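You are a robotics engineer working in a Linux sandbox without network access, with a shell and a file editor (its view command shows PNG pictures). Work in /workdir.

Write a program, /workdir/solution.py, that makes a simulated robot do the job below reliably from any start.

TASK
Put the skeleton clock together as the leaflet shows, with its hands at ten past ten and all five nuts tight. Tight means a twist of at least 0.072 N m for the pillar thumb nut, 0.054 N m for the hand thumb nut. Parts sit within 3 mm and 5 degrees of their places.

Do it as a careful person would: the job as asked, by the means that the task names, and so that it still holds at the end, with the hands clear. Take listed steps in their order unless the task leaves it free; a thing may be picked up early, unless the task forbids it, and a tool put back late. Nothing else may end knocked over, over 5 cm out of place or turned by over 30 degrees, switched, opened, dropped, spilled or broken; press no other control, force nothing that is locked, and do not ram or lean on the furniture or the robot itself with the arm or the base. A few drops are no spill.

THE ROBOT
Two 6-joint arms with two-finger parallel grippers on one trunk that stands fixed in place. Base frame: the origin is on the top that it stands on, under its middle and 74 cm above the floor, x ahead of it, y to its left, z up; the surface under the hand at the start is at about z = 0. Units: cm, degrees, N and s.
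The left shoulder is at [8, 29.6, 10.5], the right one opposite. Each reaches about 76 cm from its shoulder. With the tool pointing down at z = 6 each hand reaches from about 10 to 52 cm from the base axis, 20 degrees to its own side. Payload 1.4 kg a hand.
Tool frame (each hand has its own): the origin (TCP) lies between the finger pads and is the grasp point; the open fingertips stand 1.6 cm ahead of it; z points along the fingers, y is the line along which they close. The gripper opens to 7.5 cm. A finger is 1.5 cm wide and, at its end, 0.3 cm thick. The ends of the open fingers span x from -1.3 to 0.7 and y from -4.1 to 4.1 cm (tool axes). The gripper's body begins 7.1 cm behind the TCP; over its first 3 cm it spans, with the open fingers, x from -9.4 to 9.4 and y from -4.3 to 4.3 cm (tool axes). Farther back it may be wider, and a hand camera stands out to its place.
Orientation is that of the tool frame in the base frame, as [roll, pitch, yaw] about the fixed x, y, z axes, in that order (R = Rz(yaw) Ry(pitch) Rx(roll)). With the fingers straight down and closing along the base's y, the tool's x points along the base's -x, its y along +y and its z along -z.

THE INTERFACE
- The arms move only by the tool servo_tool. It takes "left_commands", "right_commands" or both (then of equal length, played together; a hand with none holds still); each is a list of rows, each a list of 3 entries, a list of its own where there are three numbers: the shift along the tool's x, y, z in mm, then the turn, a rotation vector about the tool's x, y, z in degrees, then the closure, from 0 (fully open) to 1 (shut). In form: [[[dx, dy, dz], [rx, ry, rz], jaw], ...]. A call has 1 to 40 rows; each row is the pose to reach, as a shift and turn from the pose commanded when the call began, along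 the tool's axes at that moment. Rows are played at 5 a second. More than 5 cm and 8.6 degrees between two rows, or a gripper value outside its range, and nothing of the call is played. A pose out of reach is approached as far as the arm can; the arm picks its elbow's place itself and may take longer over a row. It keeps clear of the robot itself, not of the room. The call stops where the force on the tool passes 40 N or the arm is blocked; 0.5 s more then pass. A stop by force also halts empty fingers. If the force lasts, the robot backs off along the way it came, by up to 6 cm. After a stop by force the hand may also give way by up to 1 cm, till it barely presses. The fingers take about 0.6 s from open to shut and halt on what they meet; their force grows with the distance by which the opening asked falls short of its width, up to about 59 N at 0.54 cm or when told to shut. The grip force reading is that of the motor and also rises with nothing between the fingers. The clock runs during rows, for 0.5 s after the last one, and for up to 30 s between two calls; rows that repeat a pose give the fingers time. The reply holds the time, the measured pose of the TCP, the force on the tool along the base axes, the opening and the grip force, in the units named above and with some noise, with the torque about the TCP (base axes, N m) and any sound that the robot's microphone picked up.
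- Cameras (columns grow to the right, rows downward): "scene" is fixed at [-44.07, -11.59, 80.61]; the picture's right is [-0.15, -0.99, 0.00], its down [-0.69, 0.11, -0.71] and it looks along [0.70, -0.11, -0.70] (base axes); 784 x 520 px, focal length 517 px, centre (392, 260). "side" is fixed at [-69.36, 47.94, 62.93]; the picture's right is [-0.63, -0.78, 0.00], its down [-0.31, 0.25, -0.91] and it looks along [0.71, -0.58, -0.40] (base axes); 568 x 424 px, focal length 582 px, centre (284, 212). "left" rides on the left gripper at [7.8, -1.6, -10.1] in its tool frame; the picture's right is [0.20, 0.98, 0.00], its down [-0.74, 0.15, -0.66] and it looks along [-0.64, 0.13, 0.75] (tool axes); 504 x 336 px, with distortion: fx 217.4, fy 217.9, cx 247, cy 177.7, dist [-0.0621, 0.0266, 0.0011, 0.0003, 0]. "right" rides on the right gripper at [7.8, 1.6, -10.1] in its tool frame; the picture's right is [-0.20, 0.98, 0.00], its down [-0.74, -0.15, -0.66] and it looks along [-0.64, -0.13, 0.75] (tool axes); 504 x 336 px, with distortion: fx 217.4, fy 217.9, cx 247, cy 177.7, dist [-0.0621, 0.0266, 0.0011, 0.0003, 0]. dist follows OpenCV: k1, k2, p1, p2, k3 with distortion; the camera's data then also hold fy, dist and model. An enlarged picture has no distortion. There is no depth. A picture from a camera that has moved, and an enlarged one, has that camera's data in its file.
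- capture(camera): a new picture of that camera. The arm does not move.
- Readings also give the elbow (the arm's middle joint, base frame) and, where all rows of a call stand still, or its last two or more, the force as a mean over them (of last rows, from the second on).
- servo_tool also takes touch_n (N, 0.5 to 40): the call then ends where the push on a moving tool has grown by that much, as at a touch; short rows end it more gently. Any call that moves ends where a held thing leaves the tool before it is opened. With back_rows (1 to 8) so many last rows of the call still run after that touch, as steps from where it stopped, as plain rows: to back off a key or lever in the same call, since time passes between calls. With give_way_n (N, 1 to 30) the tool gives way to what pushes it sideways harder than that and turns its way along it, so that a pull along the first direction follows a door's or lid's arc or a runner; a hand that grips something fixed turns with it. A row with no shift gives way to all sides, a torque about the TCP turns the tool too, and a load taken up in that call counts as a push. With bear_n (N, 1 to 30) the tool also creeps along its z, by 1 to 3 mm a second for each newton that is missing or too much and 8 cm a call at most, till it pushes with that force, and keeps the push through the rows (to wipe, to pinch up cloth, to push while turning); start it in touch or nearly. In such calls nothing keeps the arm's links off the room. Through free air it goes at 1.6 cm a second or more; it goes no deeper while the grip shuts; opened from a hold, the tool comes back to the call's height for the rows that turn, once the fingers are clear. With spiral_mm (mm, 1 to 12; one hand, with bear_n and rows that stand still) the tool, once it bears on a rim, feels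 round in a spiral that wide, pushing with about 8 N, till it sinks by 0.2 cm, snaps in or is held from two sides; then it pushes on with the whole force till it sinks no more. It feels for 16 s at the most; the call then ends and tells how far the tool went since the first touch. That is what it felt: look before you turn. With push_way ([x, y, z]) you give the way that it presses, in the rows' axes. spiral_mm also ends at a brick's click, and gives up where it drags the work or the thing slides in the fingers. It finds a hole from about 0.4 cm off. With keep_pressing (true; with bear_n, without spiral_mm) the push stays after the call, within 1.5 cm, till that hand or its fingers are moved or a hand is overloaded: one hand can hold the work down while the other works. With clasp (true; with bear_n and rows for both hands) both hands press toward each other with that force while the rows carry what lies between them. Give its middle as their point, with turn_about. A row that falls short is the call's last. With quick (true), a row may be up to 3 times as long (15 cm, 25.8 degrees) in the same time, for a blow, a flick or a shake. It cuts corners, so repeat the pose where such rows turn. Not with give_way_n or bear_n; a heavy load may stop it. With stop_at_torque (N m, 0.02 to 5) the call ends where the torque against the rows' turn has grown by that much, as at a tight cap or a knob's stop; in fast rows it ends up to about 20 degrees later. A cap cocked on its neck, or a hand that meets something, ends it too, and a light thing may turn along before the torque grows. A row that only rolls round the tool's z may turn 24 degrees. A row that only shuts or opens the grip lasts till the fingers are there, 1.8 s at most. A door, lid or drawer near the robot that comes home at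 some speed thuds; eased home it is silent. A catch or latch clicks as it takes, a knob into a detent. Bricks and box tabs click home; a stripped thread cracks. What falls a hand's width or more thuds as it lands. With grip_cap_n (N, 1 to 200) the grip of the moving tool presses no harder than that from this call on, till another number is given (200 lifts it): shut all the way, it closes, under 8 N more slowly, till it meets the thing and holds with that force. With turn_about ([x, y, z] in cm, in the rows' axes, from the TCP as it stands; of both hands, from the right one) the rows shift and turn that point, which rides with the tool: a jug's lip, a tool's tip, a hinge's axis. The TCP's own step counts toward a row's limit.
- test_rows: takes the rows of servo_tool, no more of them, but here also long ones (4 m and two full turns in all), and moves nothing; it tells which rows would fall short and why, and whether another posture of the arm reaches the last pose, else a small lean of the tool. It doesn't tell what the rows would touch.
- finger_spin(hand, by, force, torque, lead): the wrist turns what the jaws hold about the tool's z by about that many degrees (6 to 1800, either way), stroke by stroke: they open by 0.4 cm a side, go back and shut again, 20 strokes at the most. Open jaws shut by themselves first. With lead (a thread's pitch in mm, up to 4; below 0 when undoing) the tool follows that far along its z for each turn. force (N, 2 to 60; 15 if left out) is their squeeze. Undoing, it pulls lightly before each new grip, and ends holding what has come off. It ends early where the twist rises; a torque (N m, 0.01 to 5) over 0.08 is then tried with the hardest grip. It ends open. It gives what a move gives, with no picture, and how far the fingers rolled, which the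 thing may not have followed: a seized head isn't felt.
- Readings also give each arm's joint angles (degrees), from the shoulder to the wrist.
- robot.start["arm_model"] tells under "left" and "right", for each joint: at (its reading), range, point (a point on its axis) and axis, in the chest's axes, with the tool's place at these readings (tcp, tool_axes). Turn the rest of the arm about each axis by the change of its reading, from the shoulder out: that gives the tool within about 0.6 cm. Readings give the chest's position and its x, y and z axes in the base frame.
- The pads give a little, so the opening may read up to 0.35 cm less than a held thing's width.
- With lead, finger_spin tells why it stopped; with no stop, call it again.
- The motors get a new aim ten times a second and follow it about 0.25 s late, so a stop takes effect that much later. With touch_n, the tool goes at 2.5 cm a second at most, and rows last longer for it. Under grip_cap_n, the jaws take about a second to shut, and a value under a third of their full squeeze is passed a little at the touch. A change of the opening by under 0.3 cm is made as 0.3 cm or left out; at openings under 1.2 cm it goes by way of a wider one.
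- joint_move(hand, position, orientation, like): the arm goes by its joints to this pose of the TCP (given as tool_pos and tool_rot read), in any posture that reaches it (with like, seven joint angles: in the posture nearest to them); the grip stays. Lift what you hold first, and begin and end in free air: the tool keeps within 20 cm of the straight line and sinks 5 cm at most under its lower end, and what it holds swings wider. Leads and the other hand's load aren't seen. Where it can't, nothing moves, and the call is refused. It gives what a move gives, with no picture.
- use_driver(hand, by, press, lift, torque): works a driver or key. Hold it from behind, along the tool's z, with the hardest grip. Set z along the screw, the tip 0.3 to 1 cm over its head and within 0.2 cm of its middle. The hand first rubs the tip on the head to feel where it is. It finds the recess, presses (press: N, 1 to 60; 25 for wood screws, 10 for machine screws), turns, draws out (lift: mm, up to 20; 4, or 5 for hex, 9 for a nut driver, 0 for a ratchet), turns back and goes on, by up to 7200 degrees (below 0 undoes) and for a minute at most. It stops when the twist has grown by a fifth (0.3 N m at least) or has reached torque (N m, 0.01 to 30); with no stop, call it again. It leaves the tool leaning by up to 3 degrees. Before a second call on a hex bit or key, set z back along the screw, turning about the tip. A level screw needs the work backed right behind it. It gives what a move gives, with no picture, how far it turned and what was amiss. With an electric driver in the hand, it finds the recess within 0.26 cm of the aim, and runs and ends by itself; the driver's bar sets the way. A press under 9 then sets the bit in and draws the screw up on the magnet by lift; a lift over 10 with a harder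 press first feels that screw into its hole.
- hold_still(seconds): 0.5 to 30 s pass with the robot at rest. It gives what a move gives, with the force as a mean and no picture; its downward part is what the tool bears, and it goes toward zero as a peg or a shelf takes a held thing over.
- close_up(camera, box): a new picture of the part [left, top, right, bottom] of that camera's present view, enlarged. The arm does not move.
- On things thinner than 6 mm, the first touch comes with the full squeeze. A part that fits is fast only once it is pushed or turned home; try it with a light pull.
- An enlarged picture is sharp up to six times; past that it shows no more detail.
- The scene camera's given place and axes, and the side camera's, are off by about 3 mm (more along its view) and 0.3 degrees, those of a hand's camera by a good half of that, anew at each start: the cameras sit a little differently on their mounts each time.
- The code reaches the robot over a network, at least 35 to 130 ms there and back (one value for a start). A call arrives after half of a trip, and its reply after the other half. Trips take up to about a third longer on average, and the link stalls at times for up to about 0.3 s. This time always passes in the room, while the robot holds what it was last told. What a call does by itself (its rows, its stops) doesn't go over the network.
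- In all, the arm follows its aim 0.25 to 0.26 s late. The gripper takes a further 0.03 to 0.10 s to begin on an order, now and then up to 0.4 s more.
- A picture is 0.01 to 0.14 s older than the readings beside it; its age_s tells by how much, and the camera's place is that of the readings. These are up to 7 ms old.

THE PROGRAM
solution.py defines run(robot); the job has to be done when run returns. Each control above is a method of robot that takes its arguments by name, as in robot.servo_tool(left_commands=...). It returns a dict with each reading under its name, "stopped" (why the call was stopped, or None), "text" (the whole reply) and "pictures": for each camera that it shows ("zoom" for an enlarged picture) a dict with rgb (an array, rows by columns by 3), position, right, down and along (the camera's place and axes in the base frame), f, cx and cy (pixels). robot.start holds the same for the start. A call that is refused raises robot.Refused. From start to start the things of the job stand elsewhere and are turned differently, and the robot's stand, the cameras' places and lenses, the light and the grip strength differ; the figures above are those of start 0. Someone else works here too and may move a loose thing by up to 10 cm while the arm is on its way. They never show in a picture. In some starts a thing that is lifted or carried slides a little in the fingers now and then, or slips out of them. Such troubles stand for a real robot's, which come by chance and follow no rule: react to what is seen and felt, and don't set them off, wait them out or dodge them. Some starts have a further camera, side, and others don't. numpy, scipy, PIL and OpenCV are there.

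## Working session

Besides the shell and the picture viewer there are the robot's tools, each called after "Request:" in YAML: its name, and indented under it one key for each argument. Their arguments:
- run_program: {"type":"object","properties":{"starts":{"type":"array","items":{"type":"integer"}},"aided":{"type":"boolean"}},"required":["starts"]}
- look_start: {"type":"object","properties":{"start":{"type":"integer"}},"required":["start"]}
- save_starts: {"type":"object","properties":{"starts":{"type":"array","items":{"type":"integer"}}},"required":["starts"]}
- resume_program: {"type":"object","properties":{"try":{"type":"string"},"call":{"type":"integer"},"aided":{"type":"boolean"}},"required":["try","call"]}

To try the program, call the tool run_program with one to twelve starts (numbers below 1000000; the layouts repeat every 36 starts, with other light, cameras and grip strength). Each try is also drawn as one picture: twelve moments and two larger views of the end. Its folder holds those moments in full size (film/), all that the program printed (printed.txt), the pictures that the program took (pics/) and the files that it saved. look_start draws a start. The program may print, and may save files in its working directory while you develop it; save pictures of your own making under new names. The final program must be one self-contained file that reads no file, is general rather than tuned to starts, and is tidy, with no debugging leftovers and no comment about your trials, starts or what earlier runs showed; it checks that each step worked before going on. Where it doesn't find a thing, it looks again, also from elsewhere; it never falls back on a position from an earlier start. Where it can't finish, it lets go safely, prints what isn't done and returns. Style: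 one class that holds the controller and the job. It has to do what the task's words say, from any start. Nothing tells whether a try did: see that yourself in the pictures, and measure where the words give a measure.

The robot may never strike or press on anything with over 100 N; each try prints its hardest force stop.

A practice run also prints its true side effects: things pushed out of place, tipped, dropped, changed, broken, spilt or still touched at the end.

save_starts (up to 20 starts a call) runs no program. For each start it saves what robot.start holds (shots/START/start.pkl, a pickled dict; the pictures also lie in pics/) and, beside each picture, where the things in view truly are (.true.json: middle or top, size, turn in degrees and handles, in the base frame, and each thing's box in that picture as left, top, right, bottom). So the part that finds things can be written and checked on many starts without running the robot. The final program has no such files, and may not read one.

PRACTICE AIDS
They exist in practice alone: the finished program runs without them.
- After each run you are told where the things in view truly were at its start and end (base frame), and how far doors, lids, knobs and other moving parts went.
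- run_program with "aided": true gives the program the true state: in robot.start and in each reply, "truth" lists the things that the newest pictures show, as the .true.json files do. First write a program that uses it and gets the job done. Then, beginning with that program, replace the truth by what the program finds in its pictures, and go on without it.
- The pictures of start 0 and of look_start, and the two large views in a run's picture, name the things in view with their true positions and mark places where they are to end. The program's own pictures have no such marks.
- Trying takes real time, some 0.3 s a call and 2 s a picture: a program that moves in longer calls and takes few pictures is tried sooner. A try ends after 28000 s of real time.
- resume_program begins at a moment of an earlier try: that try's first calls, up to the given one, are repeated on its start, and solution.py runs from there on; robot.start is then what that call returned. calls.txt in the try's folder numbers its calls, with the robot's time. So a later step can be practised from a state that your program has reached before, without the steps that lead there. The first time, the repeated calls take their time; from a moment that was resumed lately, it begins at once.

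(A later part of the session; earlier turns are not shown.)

View /workdir/tmp/sheet0.png

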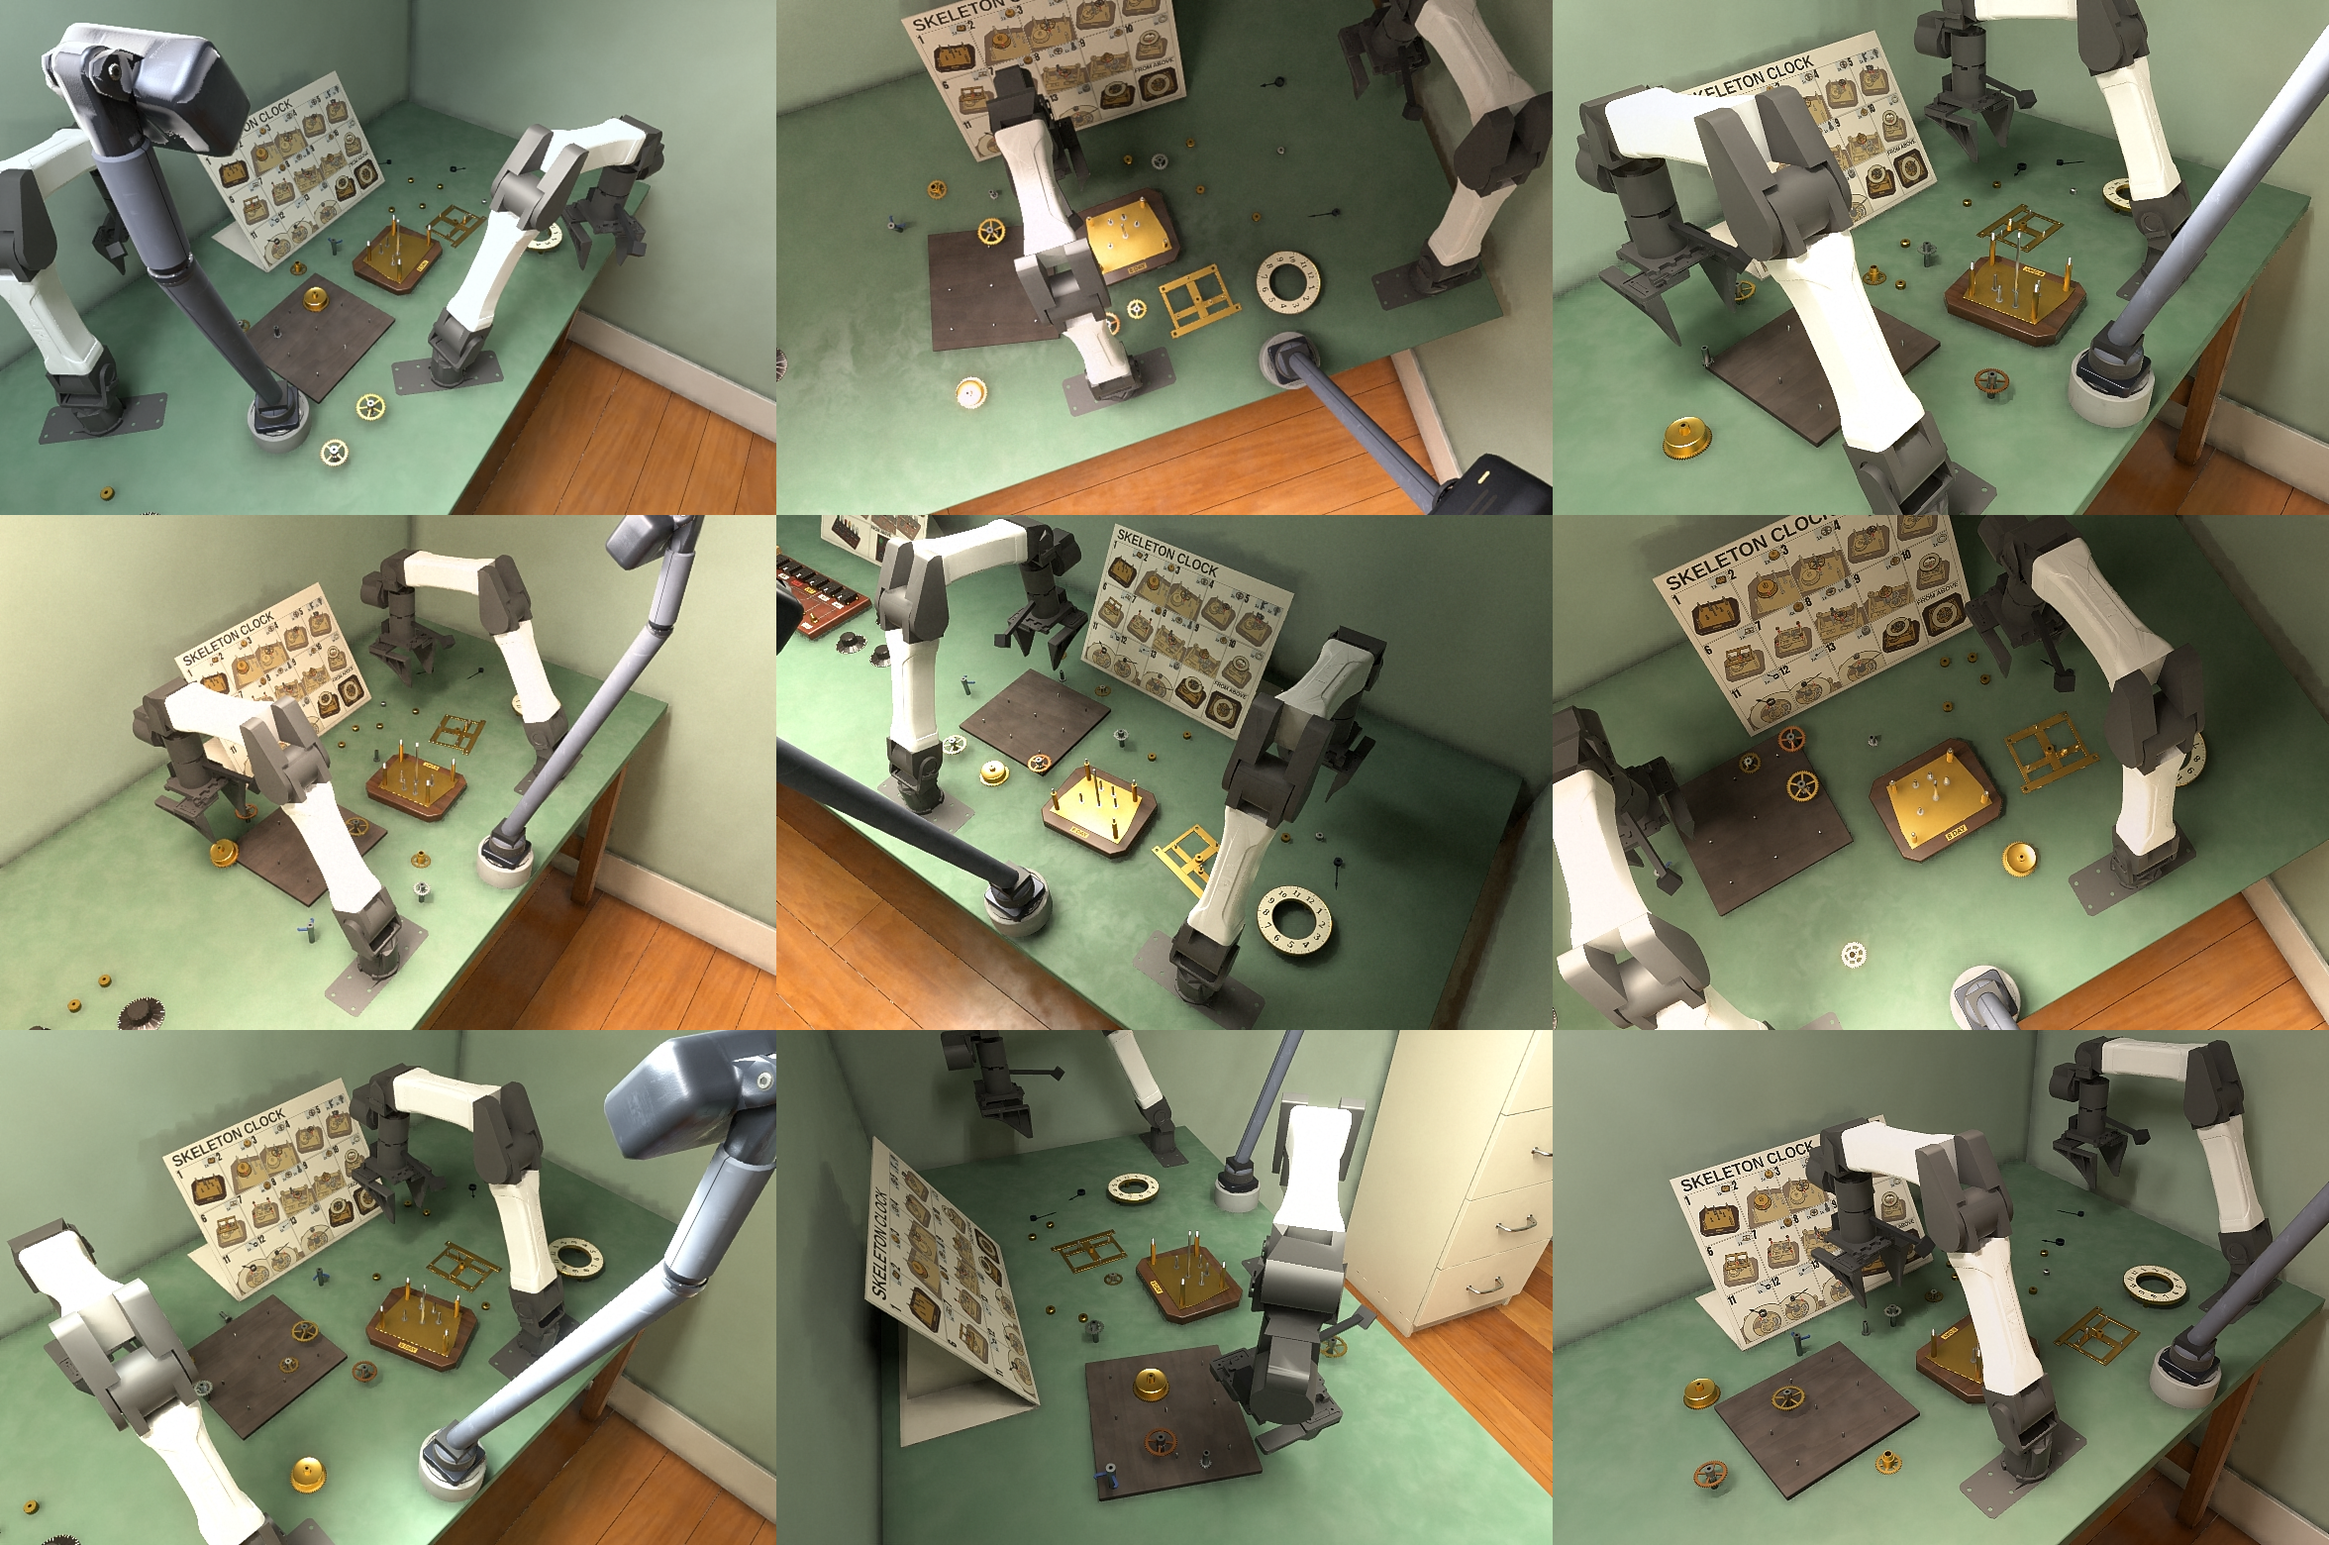

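View /workdir/tmp/sheet1.png

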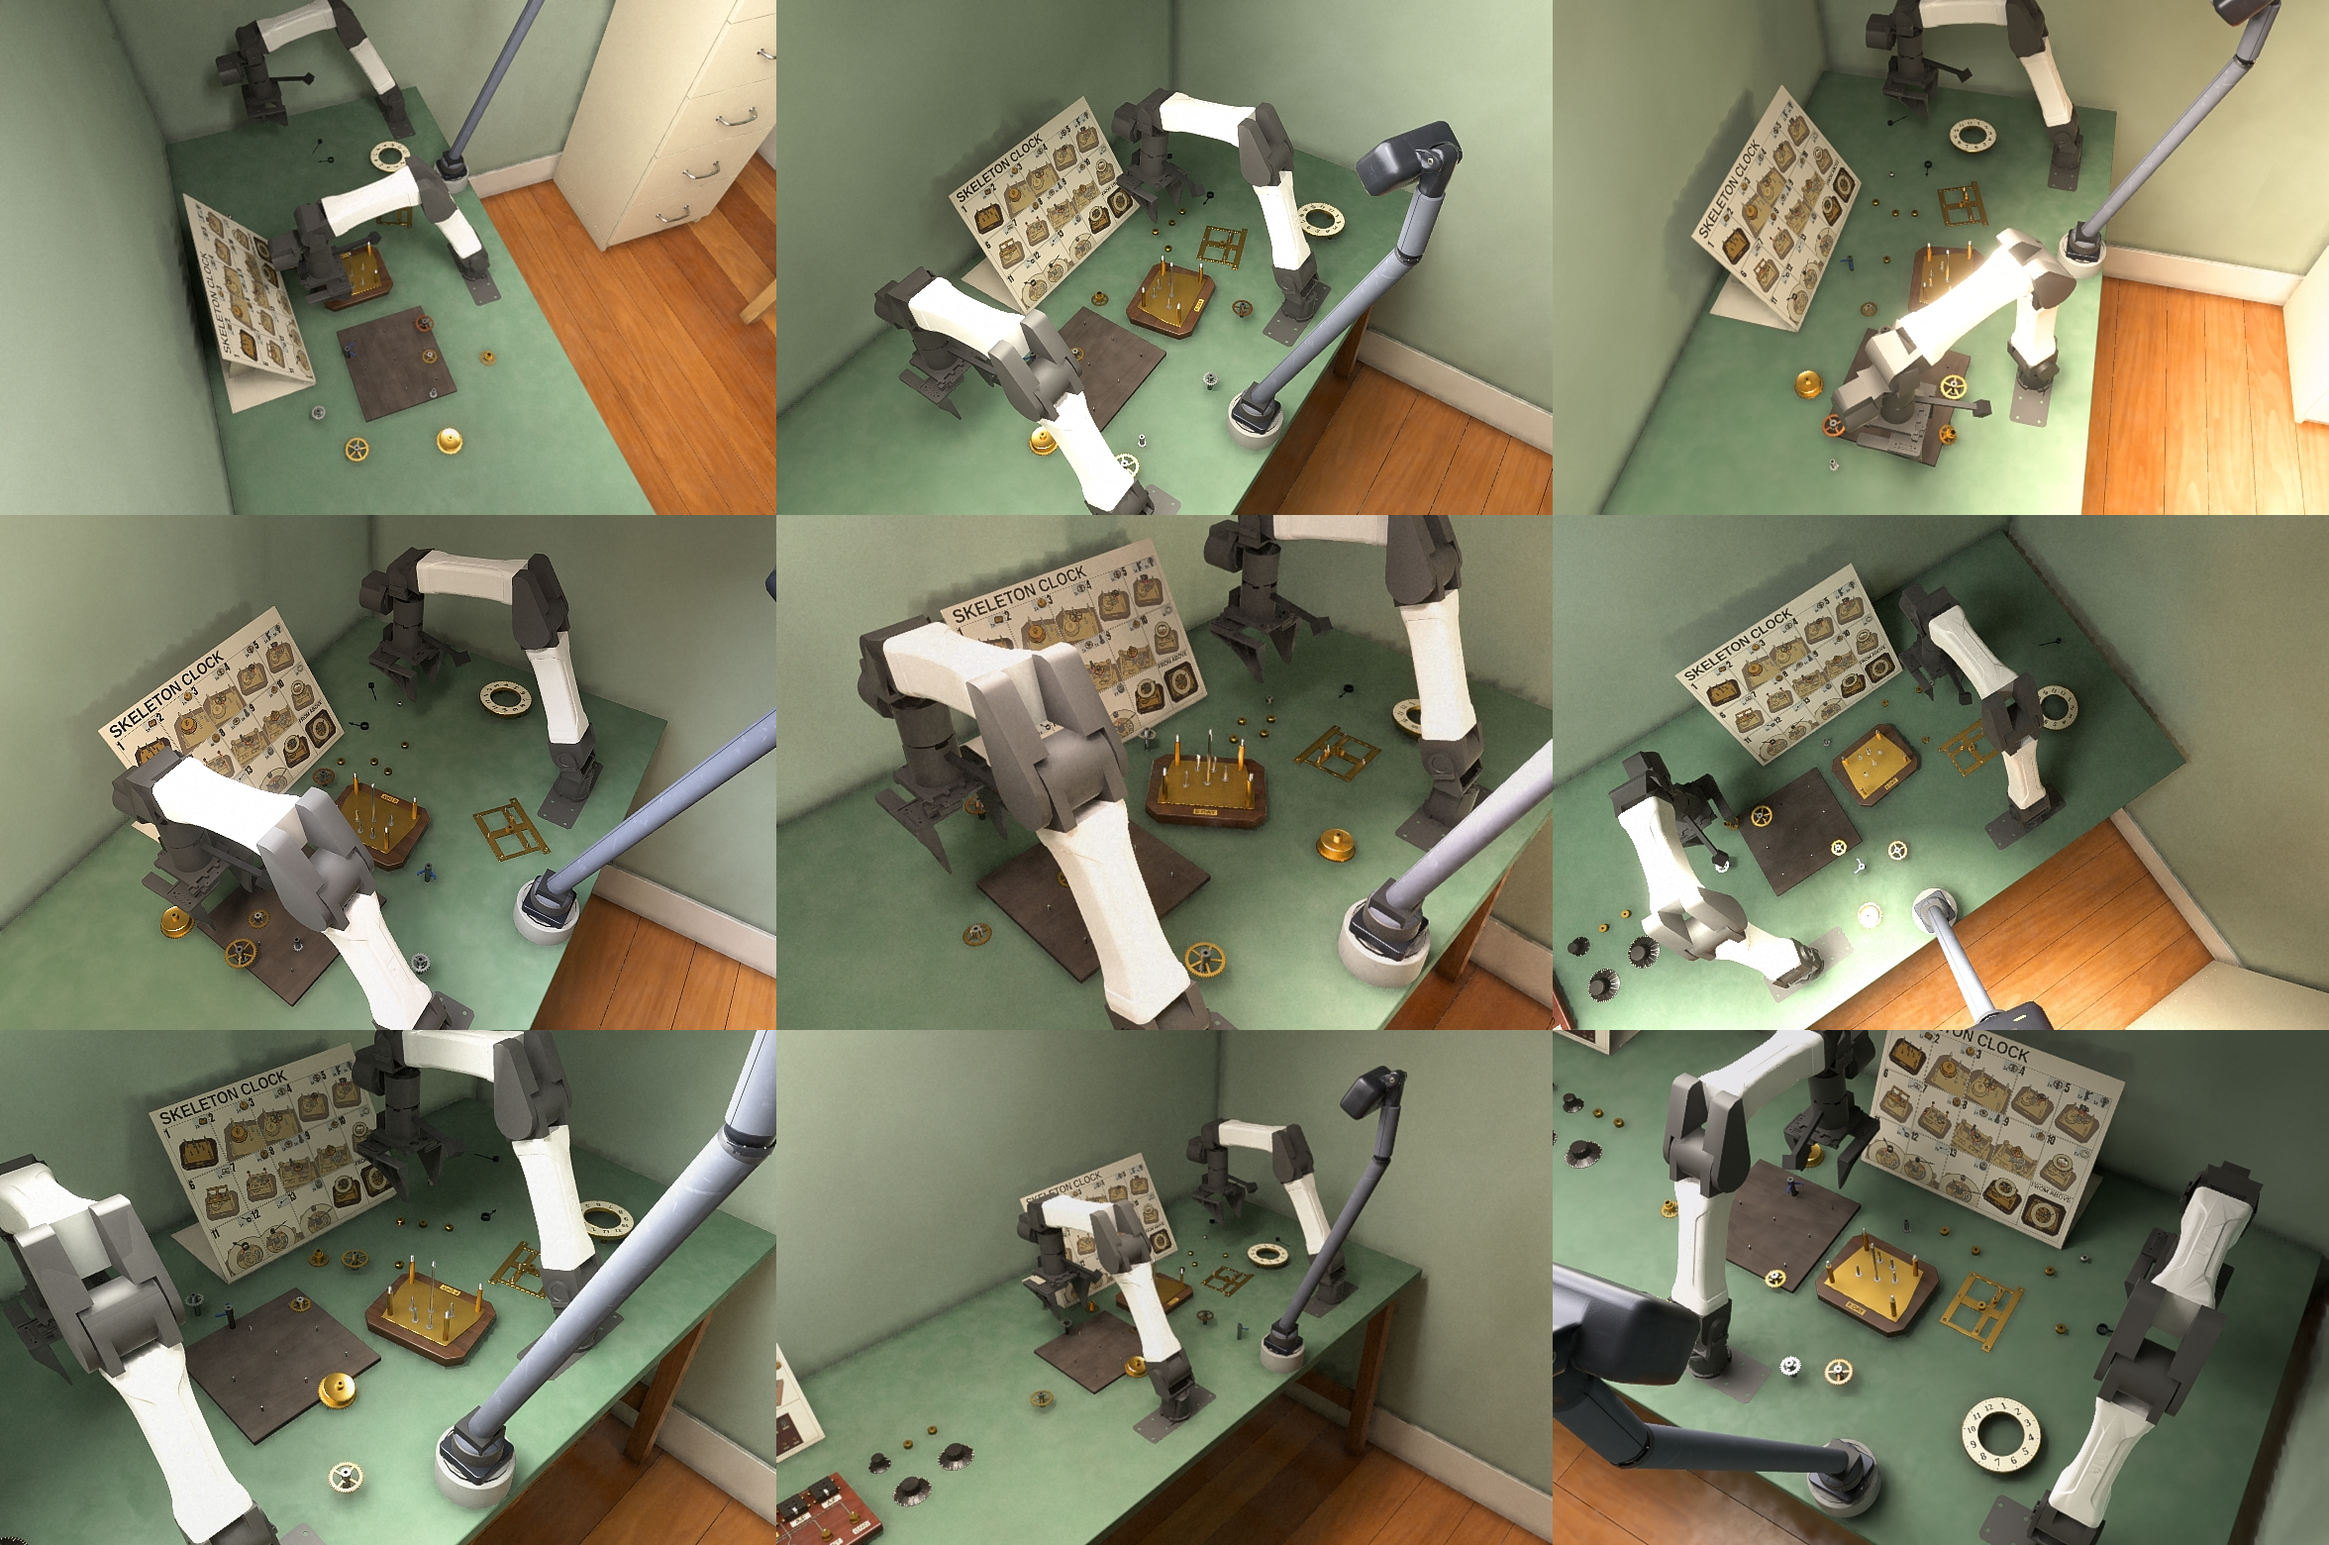

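```bash
cd /workdir; cat > tmp/lay.py <<'E'
import json,glob,pickle,numpy as np
import collections
allth={}
for s in range(36):
    th=[]
    for f in glob.glob(f'shots/{s}/pics/*.true.json'):
        for t in json.load(open(f))['things']:
            if not any(u['name']==t['name'] and u['centre']==t['centre'] for u in th): th.append(t)
    allth[s]=th
    d=pickle.load(open(f'shots/{s}/start.pkl','rb'))
    bb=[t for t in th if t['name']=='clock backboard']
    print(s,len(th),list(d['pictures']),'bb',[(b['centre'],b['yaw']) for b in bb],'L',d['left_tool_pos'],'R',d['right_tool_pos'], 'cam',d['pictures']['scene']['position'], d['pictures']['scene']['f'])
pickle.dump(allth,open('tmp/allth.pkl','wb'))
c=collections.Counter((t['name'],tuple(t['size']),t['tilt']) for th in allth.values() for t in th)
for k,v in sorted(c.items()): print(k,v)
E
python3 tmp/lay.py
```

```text
0 16 ['scene', 'right', 'left', 'side'] bb [([35.7, -25.7, 6.3], -41.0)] L [29.79, 24.1, 12.6] R [18.66, -62.93, 11.83] cam [-44.07 -11.59  80.61] 517.2
1 16 ['scene', 'right', 'left', 'side'] bb [([30.6, 20.7, 6.3], -88.0)] L [39.72, 29.39, 11.43] R [39.76, -29.52, 12.21] cam [  7.48  21.37 116.  ] 634.3
2 16 ['scene', 'right', 'left', 'side'] bb [([19.9, -8.7, 6.3], 7.0)] L [39.73, 29.39, 11.43] R [39.75, -29.5, 12.19] cam [-23.37  63.05  64.49] 714.3
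3 16 ['scene', 'right', 'left', 'side'] bb [([25.5, -8.1, 6.3], 5.0)] L [39.78, 29.42, 11.5] R [39.87, -29.53, 12.19] cam [-36.13  83.13  97.11] 714.3
4 16 ['scene', 'right', 'left', 'side'] bb [([22.0, 1.1, 6.3], -85.0)] L [39.68, 29.46, 11.45] R [39.79, -29.5, 12.18] cam [-22.62 -43.71  87.65] 591.8
5 16 ['scene', 'right', 'left', 'side'] bb [([29.8, -8.2, 6.3], -88.0)] L [39.77, 29.48, 11.61] R [39.79, -29.45, 12.23] cam [  7.52   3.46 109.39] 714.3
6 16 ['scene', 'right', 'left', 'side'] bb [([22.5, -16.7, 6.3], -160.0)] L [39.7, 29.44, 11.42] R [39.78, -29.52, 12.17] cam [-22.09  34.35  83.42] 573.7
7 16 ['scene', 'right', 'left', 'side'] bb [([22.0, 23.3, 6.3], 93.0)] L [22.87, 61.15, 10.8] R [39.79, -29.48, 12.22] cam [54.17 93.44 66.57] 553.9
8 16 ['scene', 'right', 'left', 'side'] bb [([25.8, 20.4, 6.3], 96.0)] L [39.68, 29.41, 11.38] R [39.85, -29.51, 12.2] cam [-30.36  78.23  74.91] 658.1
9 16 ['scene', 'right', 'left', 'side'] bb [([36.1, 22.6, 6.3], 2.0)] L [39.78, 29.46, 11.41] R [39.79, -29.45, 12.2] cam [ 52.84  98.88 126.  ] 589.9
10 16 ['scene', 'right', 'left', 'side'] bb [([29.4, -16.4, 6.3], -79.0)] L [39.82, 29.39, 12.42] R [39.85, -29.6, 12.63] cam [-25.93  66.8  116.1 ] 714.3
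11 16 ['scene', 'right', 'left', 'side'] bb [([26.7, 12.9, 6.3], -82.0)] L [23.09, 50.02, 11.38] R [39.78, -29.51, 12.22] cam [ 11.35  94.66 119.08] 694.3
12 16 ['scene', 'right', 'left', 'side'] bb [([34.1, -1.1, 6.3], 3.0)] L [39.84, 29.39, 11.44] R [39.78, -29.51, 12.21] cam [-4.8  58.04 90.68] 616.8
13 16 ['scene', 'right', 'left', 'side'] bb [([34.6, -7.3, 6.3], -141.0)] L [39.79, 29.37, 11.45] R [39.83, -29.49, 12.2] cam [-16.32  55.33  68.72] 682.9
14 16 ['scene', 'right', 'left', 'side'] bb [([36.3, -6.7, 6.3], -83.0)] L [39.75, 29.43, 11.5] R [39.78, -29.47, 12.22] cam [  4.57  -4.58 114.95] 484.9
15 16 ['scene', 'right', 'left', 'side'] bb [([23.5, -15.9, 6.3], 14.0)] L [39.73, 29.44, 11.48] R [39.8, -29.46, 12.23] cam [-28.03  41.01  74.92] 667.1
16 16 ['scene', 'right', 'left', 'side'] bb [([39.0, 2.5, 6.3], -86.0)] L [39.84, 29.39, 10.56] R [39.82, -29.41, 12.28] cam [-69.35 112.77 104.77] 714.3
17 16 ['scene', 'right', 'left', 'side'] bb [([30.7, 13.6, 6.3], -92.0)] L [39.7, 29.44, 11.75] R [39.78, -29.51, 12.43] cam [-20.12 -27.38 102.12] 714.3
18 16 ['scene', 'right', 'left', 'side'] bb [([20.9, 13.5, 6.3], 171.0)] L [39.74, 29.45, 11.25] R [39.91, -29.46, 12.22] cam [-80.28 114.17 102.22] 714.3
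19 16 ['scene', 'right', 'left', 'side'] bb [([30.8, 22.0, 6.3], -90.0)] L [18.8, 62.96, 11.45] R [39.73, -29.51, 12.64] cam [35.08 80.44 94.85] 453.7
20 16 ['scene', 'right', 'left', 'side'] bb [([28.1, 6.3, 6.3], -85.0)] L [39.69, 29.42, 11.39] R [39.88, -29.43, 12.19] cam [-32.95  58.47  66.92] 714.3
21 16 ['scene', 'right', 'left', 'side'] bb [([33.5, 14.7, 6.3], -92.0)] L [39.68, 29.5, 11.45] R [39.79, -29.42, 12.23] cam [-29.19  70.97  66.25] 695.3
22 16 ['scene', 'right', 'left', 'side'] bb [([27.4, -5.6, 6.3], -3.0)] L [39.71, 29.46, 11.66] R [39.8, -29.46, 12.23] cam [-15.75  60.28  72.59] 668.9
23 16 ['scene', 'right', 'left', 'side'] bb [([29.6, 24.4, 6.3], 89.0)] L [39.79, 29.46, 12.88] R [39.78, -29.47, 12.18] cam [  8.59 107.39  67.12] 671.5
24 16 ['scene', 'right', 'left', 'side'] bb [([29.8, 18.2, 6.3], 102.0)] L [39.52, 29.45, 11.8] R [39.81, -29.44, 12.22] cam [-13.35 107.48 104.47] 679.9
25 16 ['scene', 'right', 'left', 'side'] bb [([30.4, -7.6, 6.3], -1.0)] L [39.79, 29.44, 11.44] R [39.82, -29.46, 12.19] cam [-81.    92.35 106.13] 714.3
26 16 ['scene', 'right', 'left', 'side'] bb [([40.2, 3.0, 6.3], -171.0)] L [39.75, 29.44, 11.5] R [39.84, -29.47, 12.26] cam [-14.99 -44.61  98.82] 622.0
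27 16 ['scene', 'right', 'left', 'side'] bb [([22.4, 4.8, 6.3], -91.0)] L [39.81, 29.46, 11.48] R [39.76, -29.51, 12.22] cam [ -1.32  11.63 110.39] 704.6
28 16 ['scene', 'right', 'left', 'side'] bb [([23.0, -13.7, 6.3], 98.0)] L [39.67, 29.41, 11.44] R [39.78, -29.5, 12.18] cam [-5.24 39.07 94.73] 517.9
29 16 ['scene', 'right', 'left', 'side'] bb [([23.6, 0.8, 6.3], -87.0)] L [39.72, 29.44, 11.47] R [39.79, -29.48, 12.21] cam [-2.65 89.55 46.52] 686.3
30 16 ['scene', 'right', 'left', 'side'] bb [([33.3, 13.6, 6.3], -88.0)] L [39.75, 29.46, 11.37] R [39.83, -29.49, 12.15] cam [-23.47  74.11  80.86] 706.6
31 16 ['scene', 'right', 'left', 'side'] bb [([27.1, -6.7, 6.3], -79.0)] L [39.84, 29.36, 11.27] R [39.77, -29.39, 12.47] cam [ 16.66 101.86 143.02] 714.3
32 16 ['scene', 'right', 'left', 'side'] bb [([37.6, -26.2, 6.3], 11.0)] L [39.71, 29.42, 11.67] R [39.91, -29.53, 12.42] cam [-28.87 -75.1   98.95] 559.8
33 16 ['scene', 'right', 'left', 'side'] bb [([24.9, 3.6, 6.3], 10.0)] L [39.88, 29.45, 12.18] R [39.82, -29.53, 12.25] cam [-12.04 -45.14  92.91] 610.8
34 16 ['scene', 'right', 'left', 'side'] bb [([31.4, -9.6, 6.3], -93.0)] L [39.8, 29.5, 11.05] R [39.8, -29.4, 12.15] cam [-12.73  46.23  80.28] 714.3
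35 16 ['scene', 'right', 'left', 'side'] bb [([33.6, 12.2, 6.3], -99.0)] L [39.83, 29.41, 11.58] R [39.86, -29.43, 12.2] cam [41.07 74.91 91.89] 562.0
('cannon pinion', (1.3, 1.3, 2.7), 0) 34
('cannon pinion', (1.3, 1.3, 2.7), 95) 2
('clock anchor', (2.2, 3.3, 4.3), 0) 35
('clock backboard', (18.0, 15.0, 12.7), 0) 36
('clock dial', (11.6, 11.6, 2.5), 0) 36
('clock front plate', (13.8, 9.8, 2.4), 0) 36
('copper clock wheel', (4.0, 4.0, 3.8), 0) 35
('copper clock wheel', (4.0, 4.0, 3.8), 61) 1
('escape wheel', (2.8, 2.8, 4.3), 0) 34
('escape wheel', (2.8, 2.8, 4.3), 73) 1
('escape wheel', (2.8, 2.8, 4.3), 74) 1
('hand thumb nut', (1.3, 1.3, 1.0), 0) 2
('hour hand', (1.9, 4.8, 0.8), 0) 36
('hour wheel', (3.4, 3.4, 2.2), 0) 32
('hour wheel', (3.4, 3.4, 2.2), 26) 1
('hour wheel', (3.4, 3.4, 2.2), 28) 1
('hour wheel', (3.4, 3.4, 2.2), 29) 1
('hour wheel', (3.4, 3.4, 2.2), 31) 1
('large clock wheel', (4.6, 4.6, 3.5), 0) 35
('large clock wheel', (4.6, 4.6, 3.5), 28) 1
('leaflet', (42.0, 19.3, 26.5), 0) 1
('mainspring barrel', (5.2, 5.2, 2.8), 0) 30
('mainspring barrel', (5.2, 5.2, 2.8), 13) 1
('mainspring barrel', (5.2, 5.2, 2.8), 15) 1
('mainspring barrel', (5.2, 5.2, 2.8), 17) 1
('mainspring barrel', (5.2, 5.2, 2.8), 18) 1
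('mainspring barrel', (5.2, 5.2, 2.8), 19) 1
('mainspring barrel', (5.2, 5.2, 2.8), 20) 1
('minute hand', (1.4, 6.1, 0.8), 0) 35
('minute wheel', (3.2, 3.2, 1.3), 0) 33
('minute wheel', (3.2, 3.2, 1.3), 20) 1
('minute wheel', (3.2, 3.2, 1.3), 33) 1
('minute wheel', (3.2, 3.2, 1.3), 38) 1
('pillar thumb nut', (1.6, 1.6, 0.9), 0) 107
```

```bash
cd /workdir; cat > solution.py <<'E'
import numpy as np, cv2
def run(robot):
    def z(cam,box,name):
        r=robot.close_up(camera=cam,box=box)
        p=r['pictures']['zoom']
        print(name,{k:(v if k!='rgb' else v.shape) for k,v in p.items()}, r.get('time'))
        cv2.imwrite(name+'.png',p['rgb'][:,:,::-1])
        return r
    r=z('scene',[300,0,540,230],'leaf')
    print(r['text']); print(r.keys())
    for i,(x,y) in enumerate([(320,10),(420,30),(305,80),(400,105)]):
        z('scene',[x,y,x+130,y+110],f'leaf{i}')
    z('scene',[260,235,390,355],'board')
    z('scene',[180,140,350,280],'pegs')
    z('scene',[375,300,505,390],'plate')
    z('scene',[460,360,590,450],'dial')
    r=robot.capture(camera='left'); print(r['text'])
E
```

```text
(no output)
```

Request:
run_program:
  starts: [4]
  aided: true

```text
start 4: the program ran to its end; ended at 1 s after 10 calls; force stops 0; side effects: none; picture: runs/004_start4/film.png
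truly, at the start (base frame, cm): clock backboard middle [22.0, 1.1, 6.3], turned -85.0 degrees; mainspring barrel middle [17.6, 23.5, 1.4], turned 2.0 degrees; large clock wheel middle [17.7, 34.1, 1.8], turned 136.0 degrees; copper clock wheel middle [22.8, 15.9, 2.9], turned -172.0 degrees; escape wheel middle [37.6, 7.9, 2.2], turned 157.0 degrees; clock anchor middle [31.4, 44.6, 2.2], turned -6.0 degrees; clock front plate middle [23.8, -19.0, 1.2], turned -105.0 degrees; cannon pinion middle [45.9, 30.6, 1.4], turned -44.0 degrees; minute wheel middle [48.1, 21.0, 0.7], turned -175.0 degrees; hour wheel middle [51.8, 36.9, 1.1], turned -134.0 degrees; clock dial middle [22.1, -37.6, 1.3], turned -99.0 degrees; hour hand middle [51.5, -23.2, 0.4], turned 25.0 degrees; minute hand middle [34.7, -39.8, 0.4], turned 111.0 degrees; pillar thumb nut middle [38.2, 1.0, 0.5], turned 172.0 degrees; pillar thumb nut middle [47.0, -1.6, 0.5], turned -151.0 degrees; pillar thumb nut middle [36.2, -29.4, 0.5], turned -34.0 degrees
truly, at the end (base frame, cm): clock backboard middle [22.0, 1.1, 6.3], turned -85.0 degrees; mainspring barrel middle [17.6, 23.5, 1.4], turned 2.0 degrees; large clock wheel middle [17.7, 34.1, 1.8], turned 136.0 degrees; copper clock wheel middle [22.8, 15.9, 2.9], turned -172.0 degrees; escape wheel middle [37.6, 7.9, 2.2], turned 157.0 degrees; clock anchor middle [31.4, 44.6, 2.2], turned -6.0 degrees; clock front plate middle [23.8, -19.0, 1.2], turned -105.0 degrees; cannon pinion middle [45.9, 30.6, 1.4], turned -44.0 degrees; minute wheel middle [48.1, 21.0, 0.7], turned -175.0 degrees; hour wheel middle [51.8, 36.9, 1.1], turned -134.0 degrees; clock dial middle [22.1, -37.6, 1.3], turned -99.0 degrees; hour hand middle [51.5, -23.2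, 0.4], turned 25.0 degrees; minute hand middle [34.7, -39.8, 0.4], turned 111.0 degrees; pillar thumb nut middle [38.2, 1.0, 0.5], turned 172.0 degrees; pillar thumb nut middle [47.0, -1.6, 0.5], turned -151.0 degrees; pillar thumb nut middle [36.2, -29.4, 0.5], turned -34.0 degrees
ay([ 0.5626, -0.8267,  0.    ]), 'down': array([-0.6393, -0.435 , -0.6341]), 'along': array([ 0.5242,  0.3567, -0.7733]), 'f': 1338.1, 'cx': 328.7, 'cy': 587.8, 'age_s': 0.027, 'rgb': (520, 784, 3)} None
2.26 times; it has an f, cx and cy of its own
dict_keys(['stopped', 'text', '2.26 times; it has an f, cx and cy of its own', 'truth', 'pictures'])
leaf0 {'position': array([-22.62, -43.71,  87.65]), 'right': array([ 0.5626, -0.8267,  0.    ]), 'down': array([-0.6393, -0.435 , -0.6341]), 'along': array([ 0.5242,  0.3567, -0.7733]), 'f': 2797.8, 'cx': 425.1, 'cy': 1181.8, 'age_s': 0.051, 'rgb': (520, 784, 3)} None
leaf1 {'position': array([-22.62, -43.71,  87.65]), 'right': array([ 0.5626, -0.8267,  0.    ]), 'down': array([-0.6393, -0.435 , -0.6341]), 'along': array([ 0.5242,  0.3567, -0.7733]), 'f': 2797.8, 'cx': -47.6, 'cy': 1087.3, 'age_s': 0.041, 'rgb': (520, 784, 3)} None
leaf2 {'position': array([-22.62, -43.71,  87.65]), 'right': array([ 0.5626, -0.8267,  0.    ]), 'down': array([-0.6393, -0.435 , -0.6341]), 'along': array([ 0.5242,  0.3567, -0.7733]), 'f': 2797.8, 'cx': 496.0, 'cy': 850.9, 'age_s': 0.03, 'rgb': (520, 784, 3)} None
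leaf3 {'position': array([-22.62, -43.71,  87.65]), 'right': array([ 0.5626, -0.8267,  0.    ]), 'down': array([-0.6393, -0.435 , -0.6341]), 'along': array([ 0.5242,  0.3567, -0.7733]), 'f': 2797.8, 'cx': 46.9, 'cy': 732.7, 'age_s': 0.054, 'rgb': (520, 784, 3)} None
board {'position': array([-22.62, -43.71,  87.65]), 'right': array([ 0.5626, -0.8267,  0.    ]), 'down': array([-0.6393, -0.435 , -0.6341]), 'along': array([ 0.5242,  0.3567, -0.7733]), 'f': 2564.7, 'cx': 682.3, 'cy': 108.3, 'age_s': 0.033, 'rgb': (520, 784, 3)} None
pegs {'position': array([-22.62, -43.71,  87.65]), 'right': array([ 0.5626, -0.8267,  0.    ]), 'down': array([-0.6393, -0.435 , -0.6341]), 'along': array([ 0.5242,  0.3567, -0.7733]), 'f': 2198.3, 'cx': 863.7, 'cy': 445.7, 'age_s': 0.047, 'rgb': (520, 784, 3)} None
plate {'position': array([-22.62, -43.71,  87.65]), 'right': array([ 0.5626, -0.8267,  0.    ]), 'down': array([-0.6393, -0.435 , -0.6341]), 'along': array([ 0.5242,  0.3567, -0.7733]), 'f': 3419.5, 'cx': 114.7, 'cy': -231.1, 'age_s': 0.05, 'rgb': (520, 784, 3)} None
dial {'position': array([-22.62, -43.71,  87.65]), 'right': array([ 0.5626, -0.8267,  0.    ]), 'down': array([-0.6393, -0.435 , -0.6341]), 'along': array([ 0.5242,  0.3567, -0.7733]), 'f': 3419.5, 'cx': -376.4, 'cy': -577.8, 'age_s': 0.03, 'rgb': (520, 784, 3)} None
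taken
```

```bash
cd /workdir; ls runs/004_start4 runs/004_start4/*/; cat runs/004_start4/calls.txt; cd runs/004_start4; python3 -c "
from PIL import Image
W=Image.new('RGB',(784*2,520*2))
for i in range(4): W.paste(Image.open(f'leaf{i}.png'),((i%2)*784,(i//2)*520))
W.save('/workdir/tmp/a.png')
for i,n in enumerate(['board','pegs','plate','dial']): W.paste(Image.open(f'{n}.png'),((i%2)*784,(i//2)*520))
W.save('/workdir/tmp/b.png')
"
```

```text
runs/004_start4:
board.png
calls.txt
dial.png
film
film.png
leaf.png
leaf0.png
leaf1.png
leaf2.png
leaf3.png
pegs.png
pics
plate.png
printed.txt
solution.py

runs/004_start4/film/:
00_0s.png
01_0s.png
02_0s.png
03_0s.png
04_0s.png
05_0s.png
06_1s.png
07_1s.png
08_1s.png
09_1s.png
10_1s.png
11_1s.png

runs/004_start4/pics/:
000_left.json
000_left.png
000_right.json
000_right.png
000_scene.json
000_scene.png
000_side.json
000_side.png
001_zoom.json
001_zoom.png
002_zoom.json
002_zoom.png
003_zoom.json
003_zoom.png
004_zoom.json
004_zoom.png
005_zoom.json
005_zoom.png
006_zoom.json
006_zoom.png
007_zoom.json
007_zoom.png
008_zoom.json
008_zoom.png
009_zoom.json
009_zoom.png
010_left.json
010_left.png
1 0.1 s close_up
2 0.2 s close_up
3 0.2 s close_up
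4 0.3 s close_up
5 0.4 s close_up
6 0.5 s close_up
7 0.6 s close_up
8 0.7 s close_up
9 0.7 s close_up
10 0.8 s capture
```

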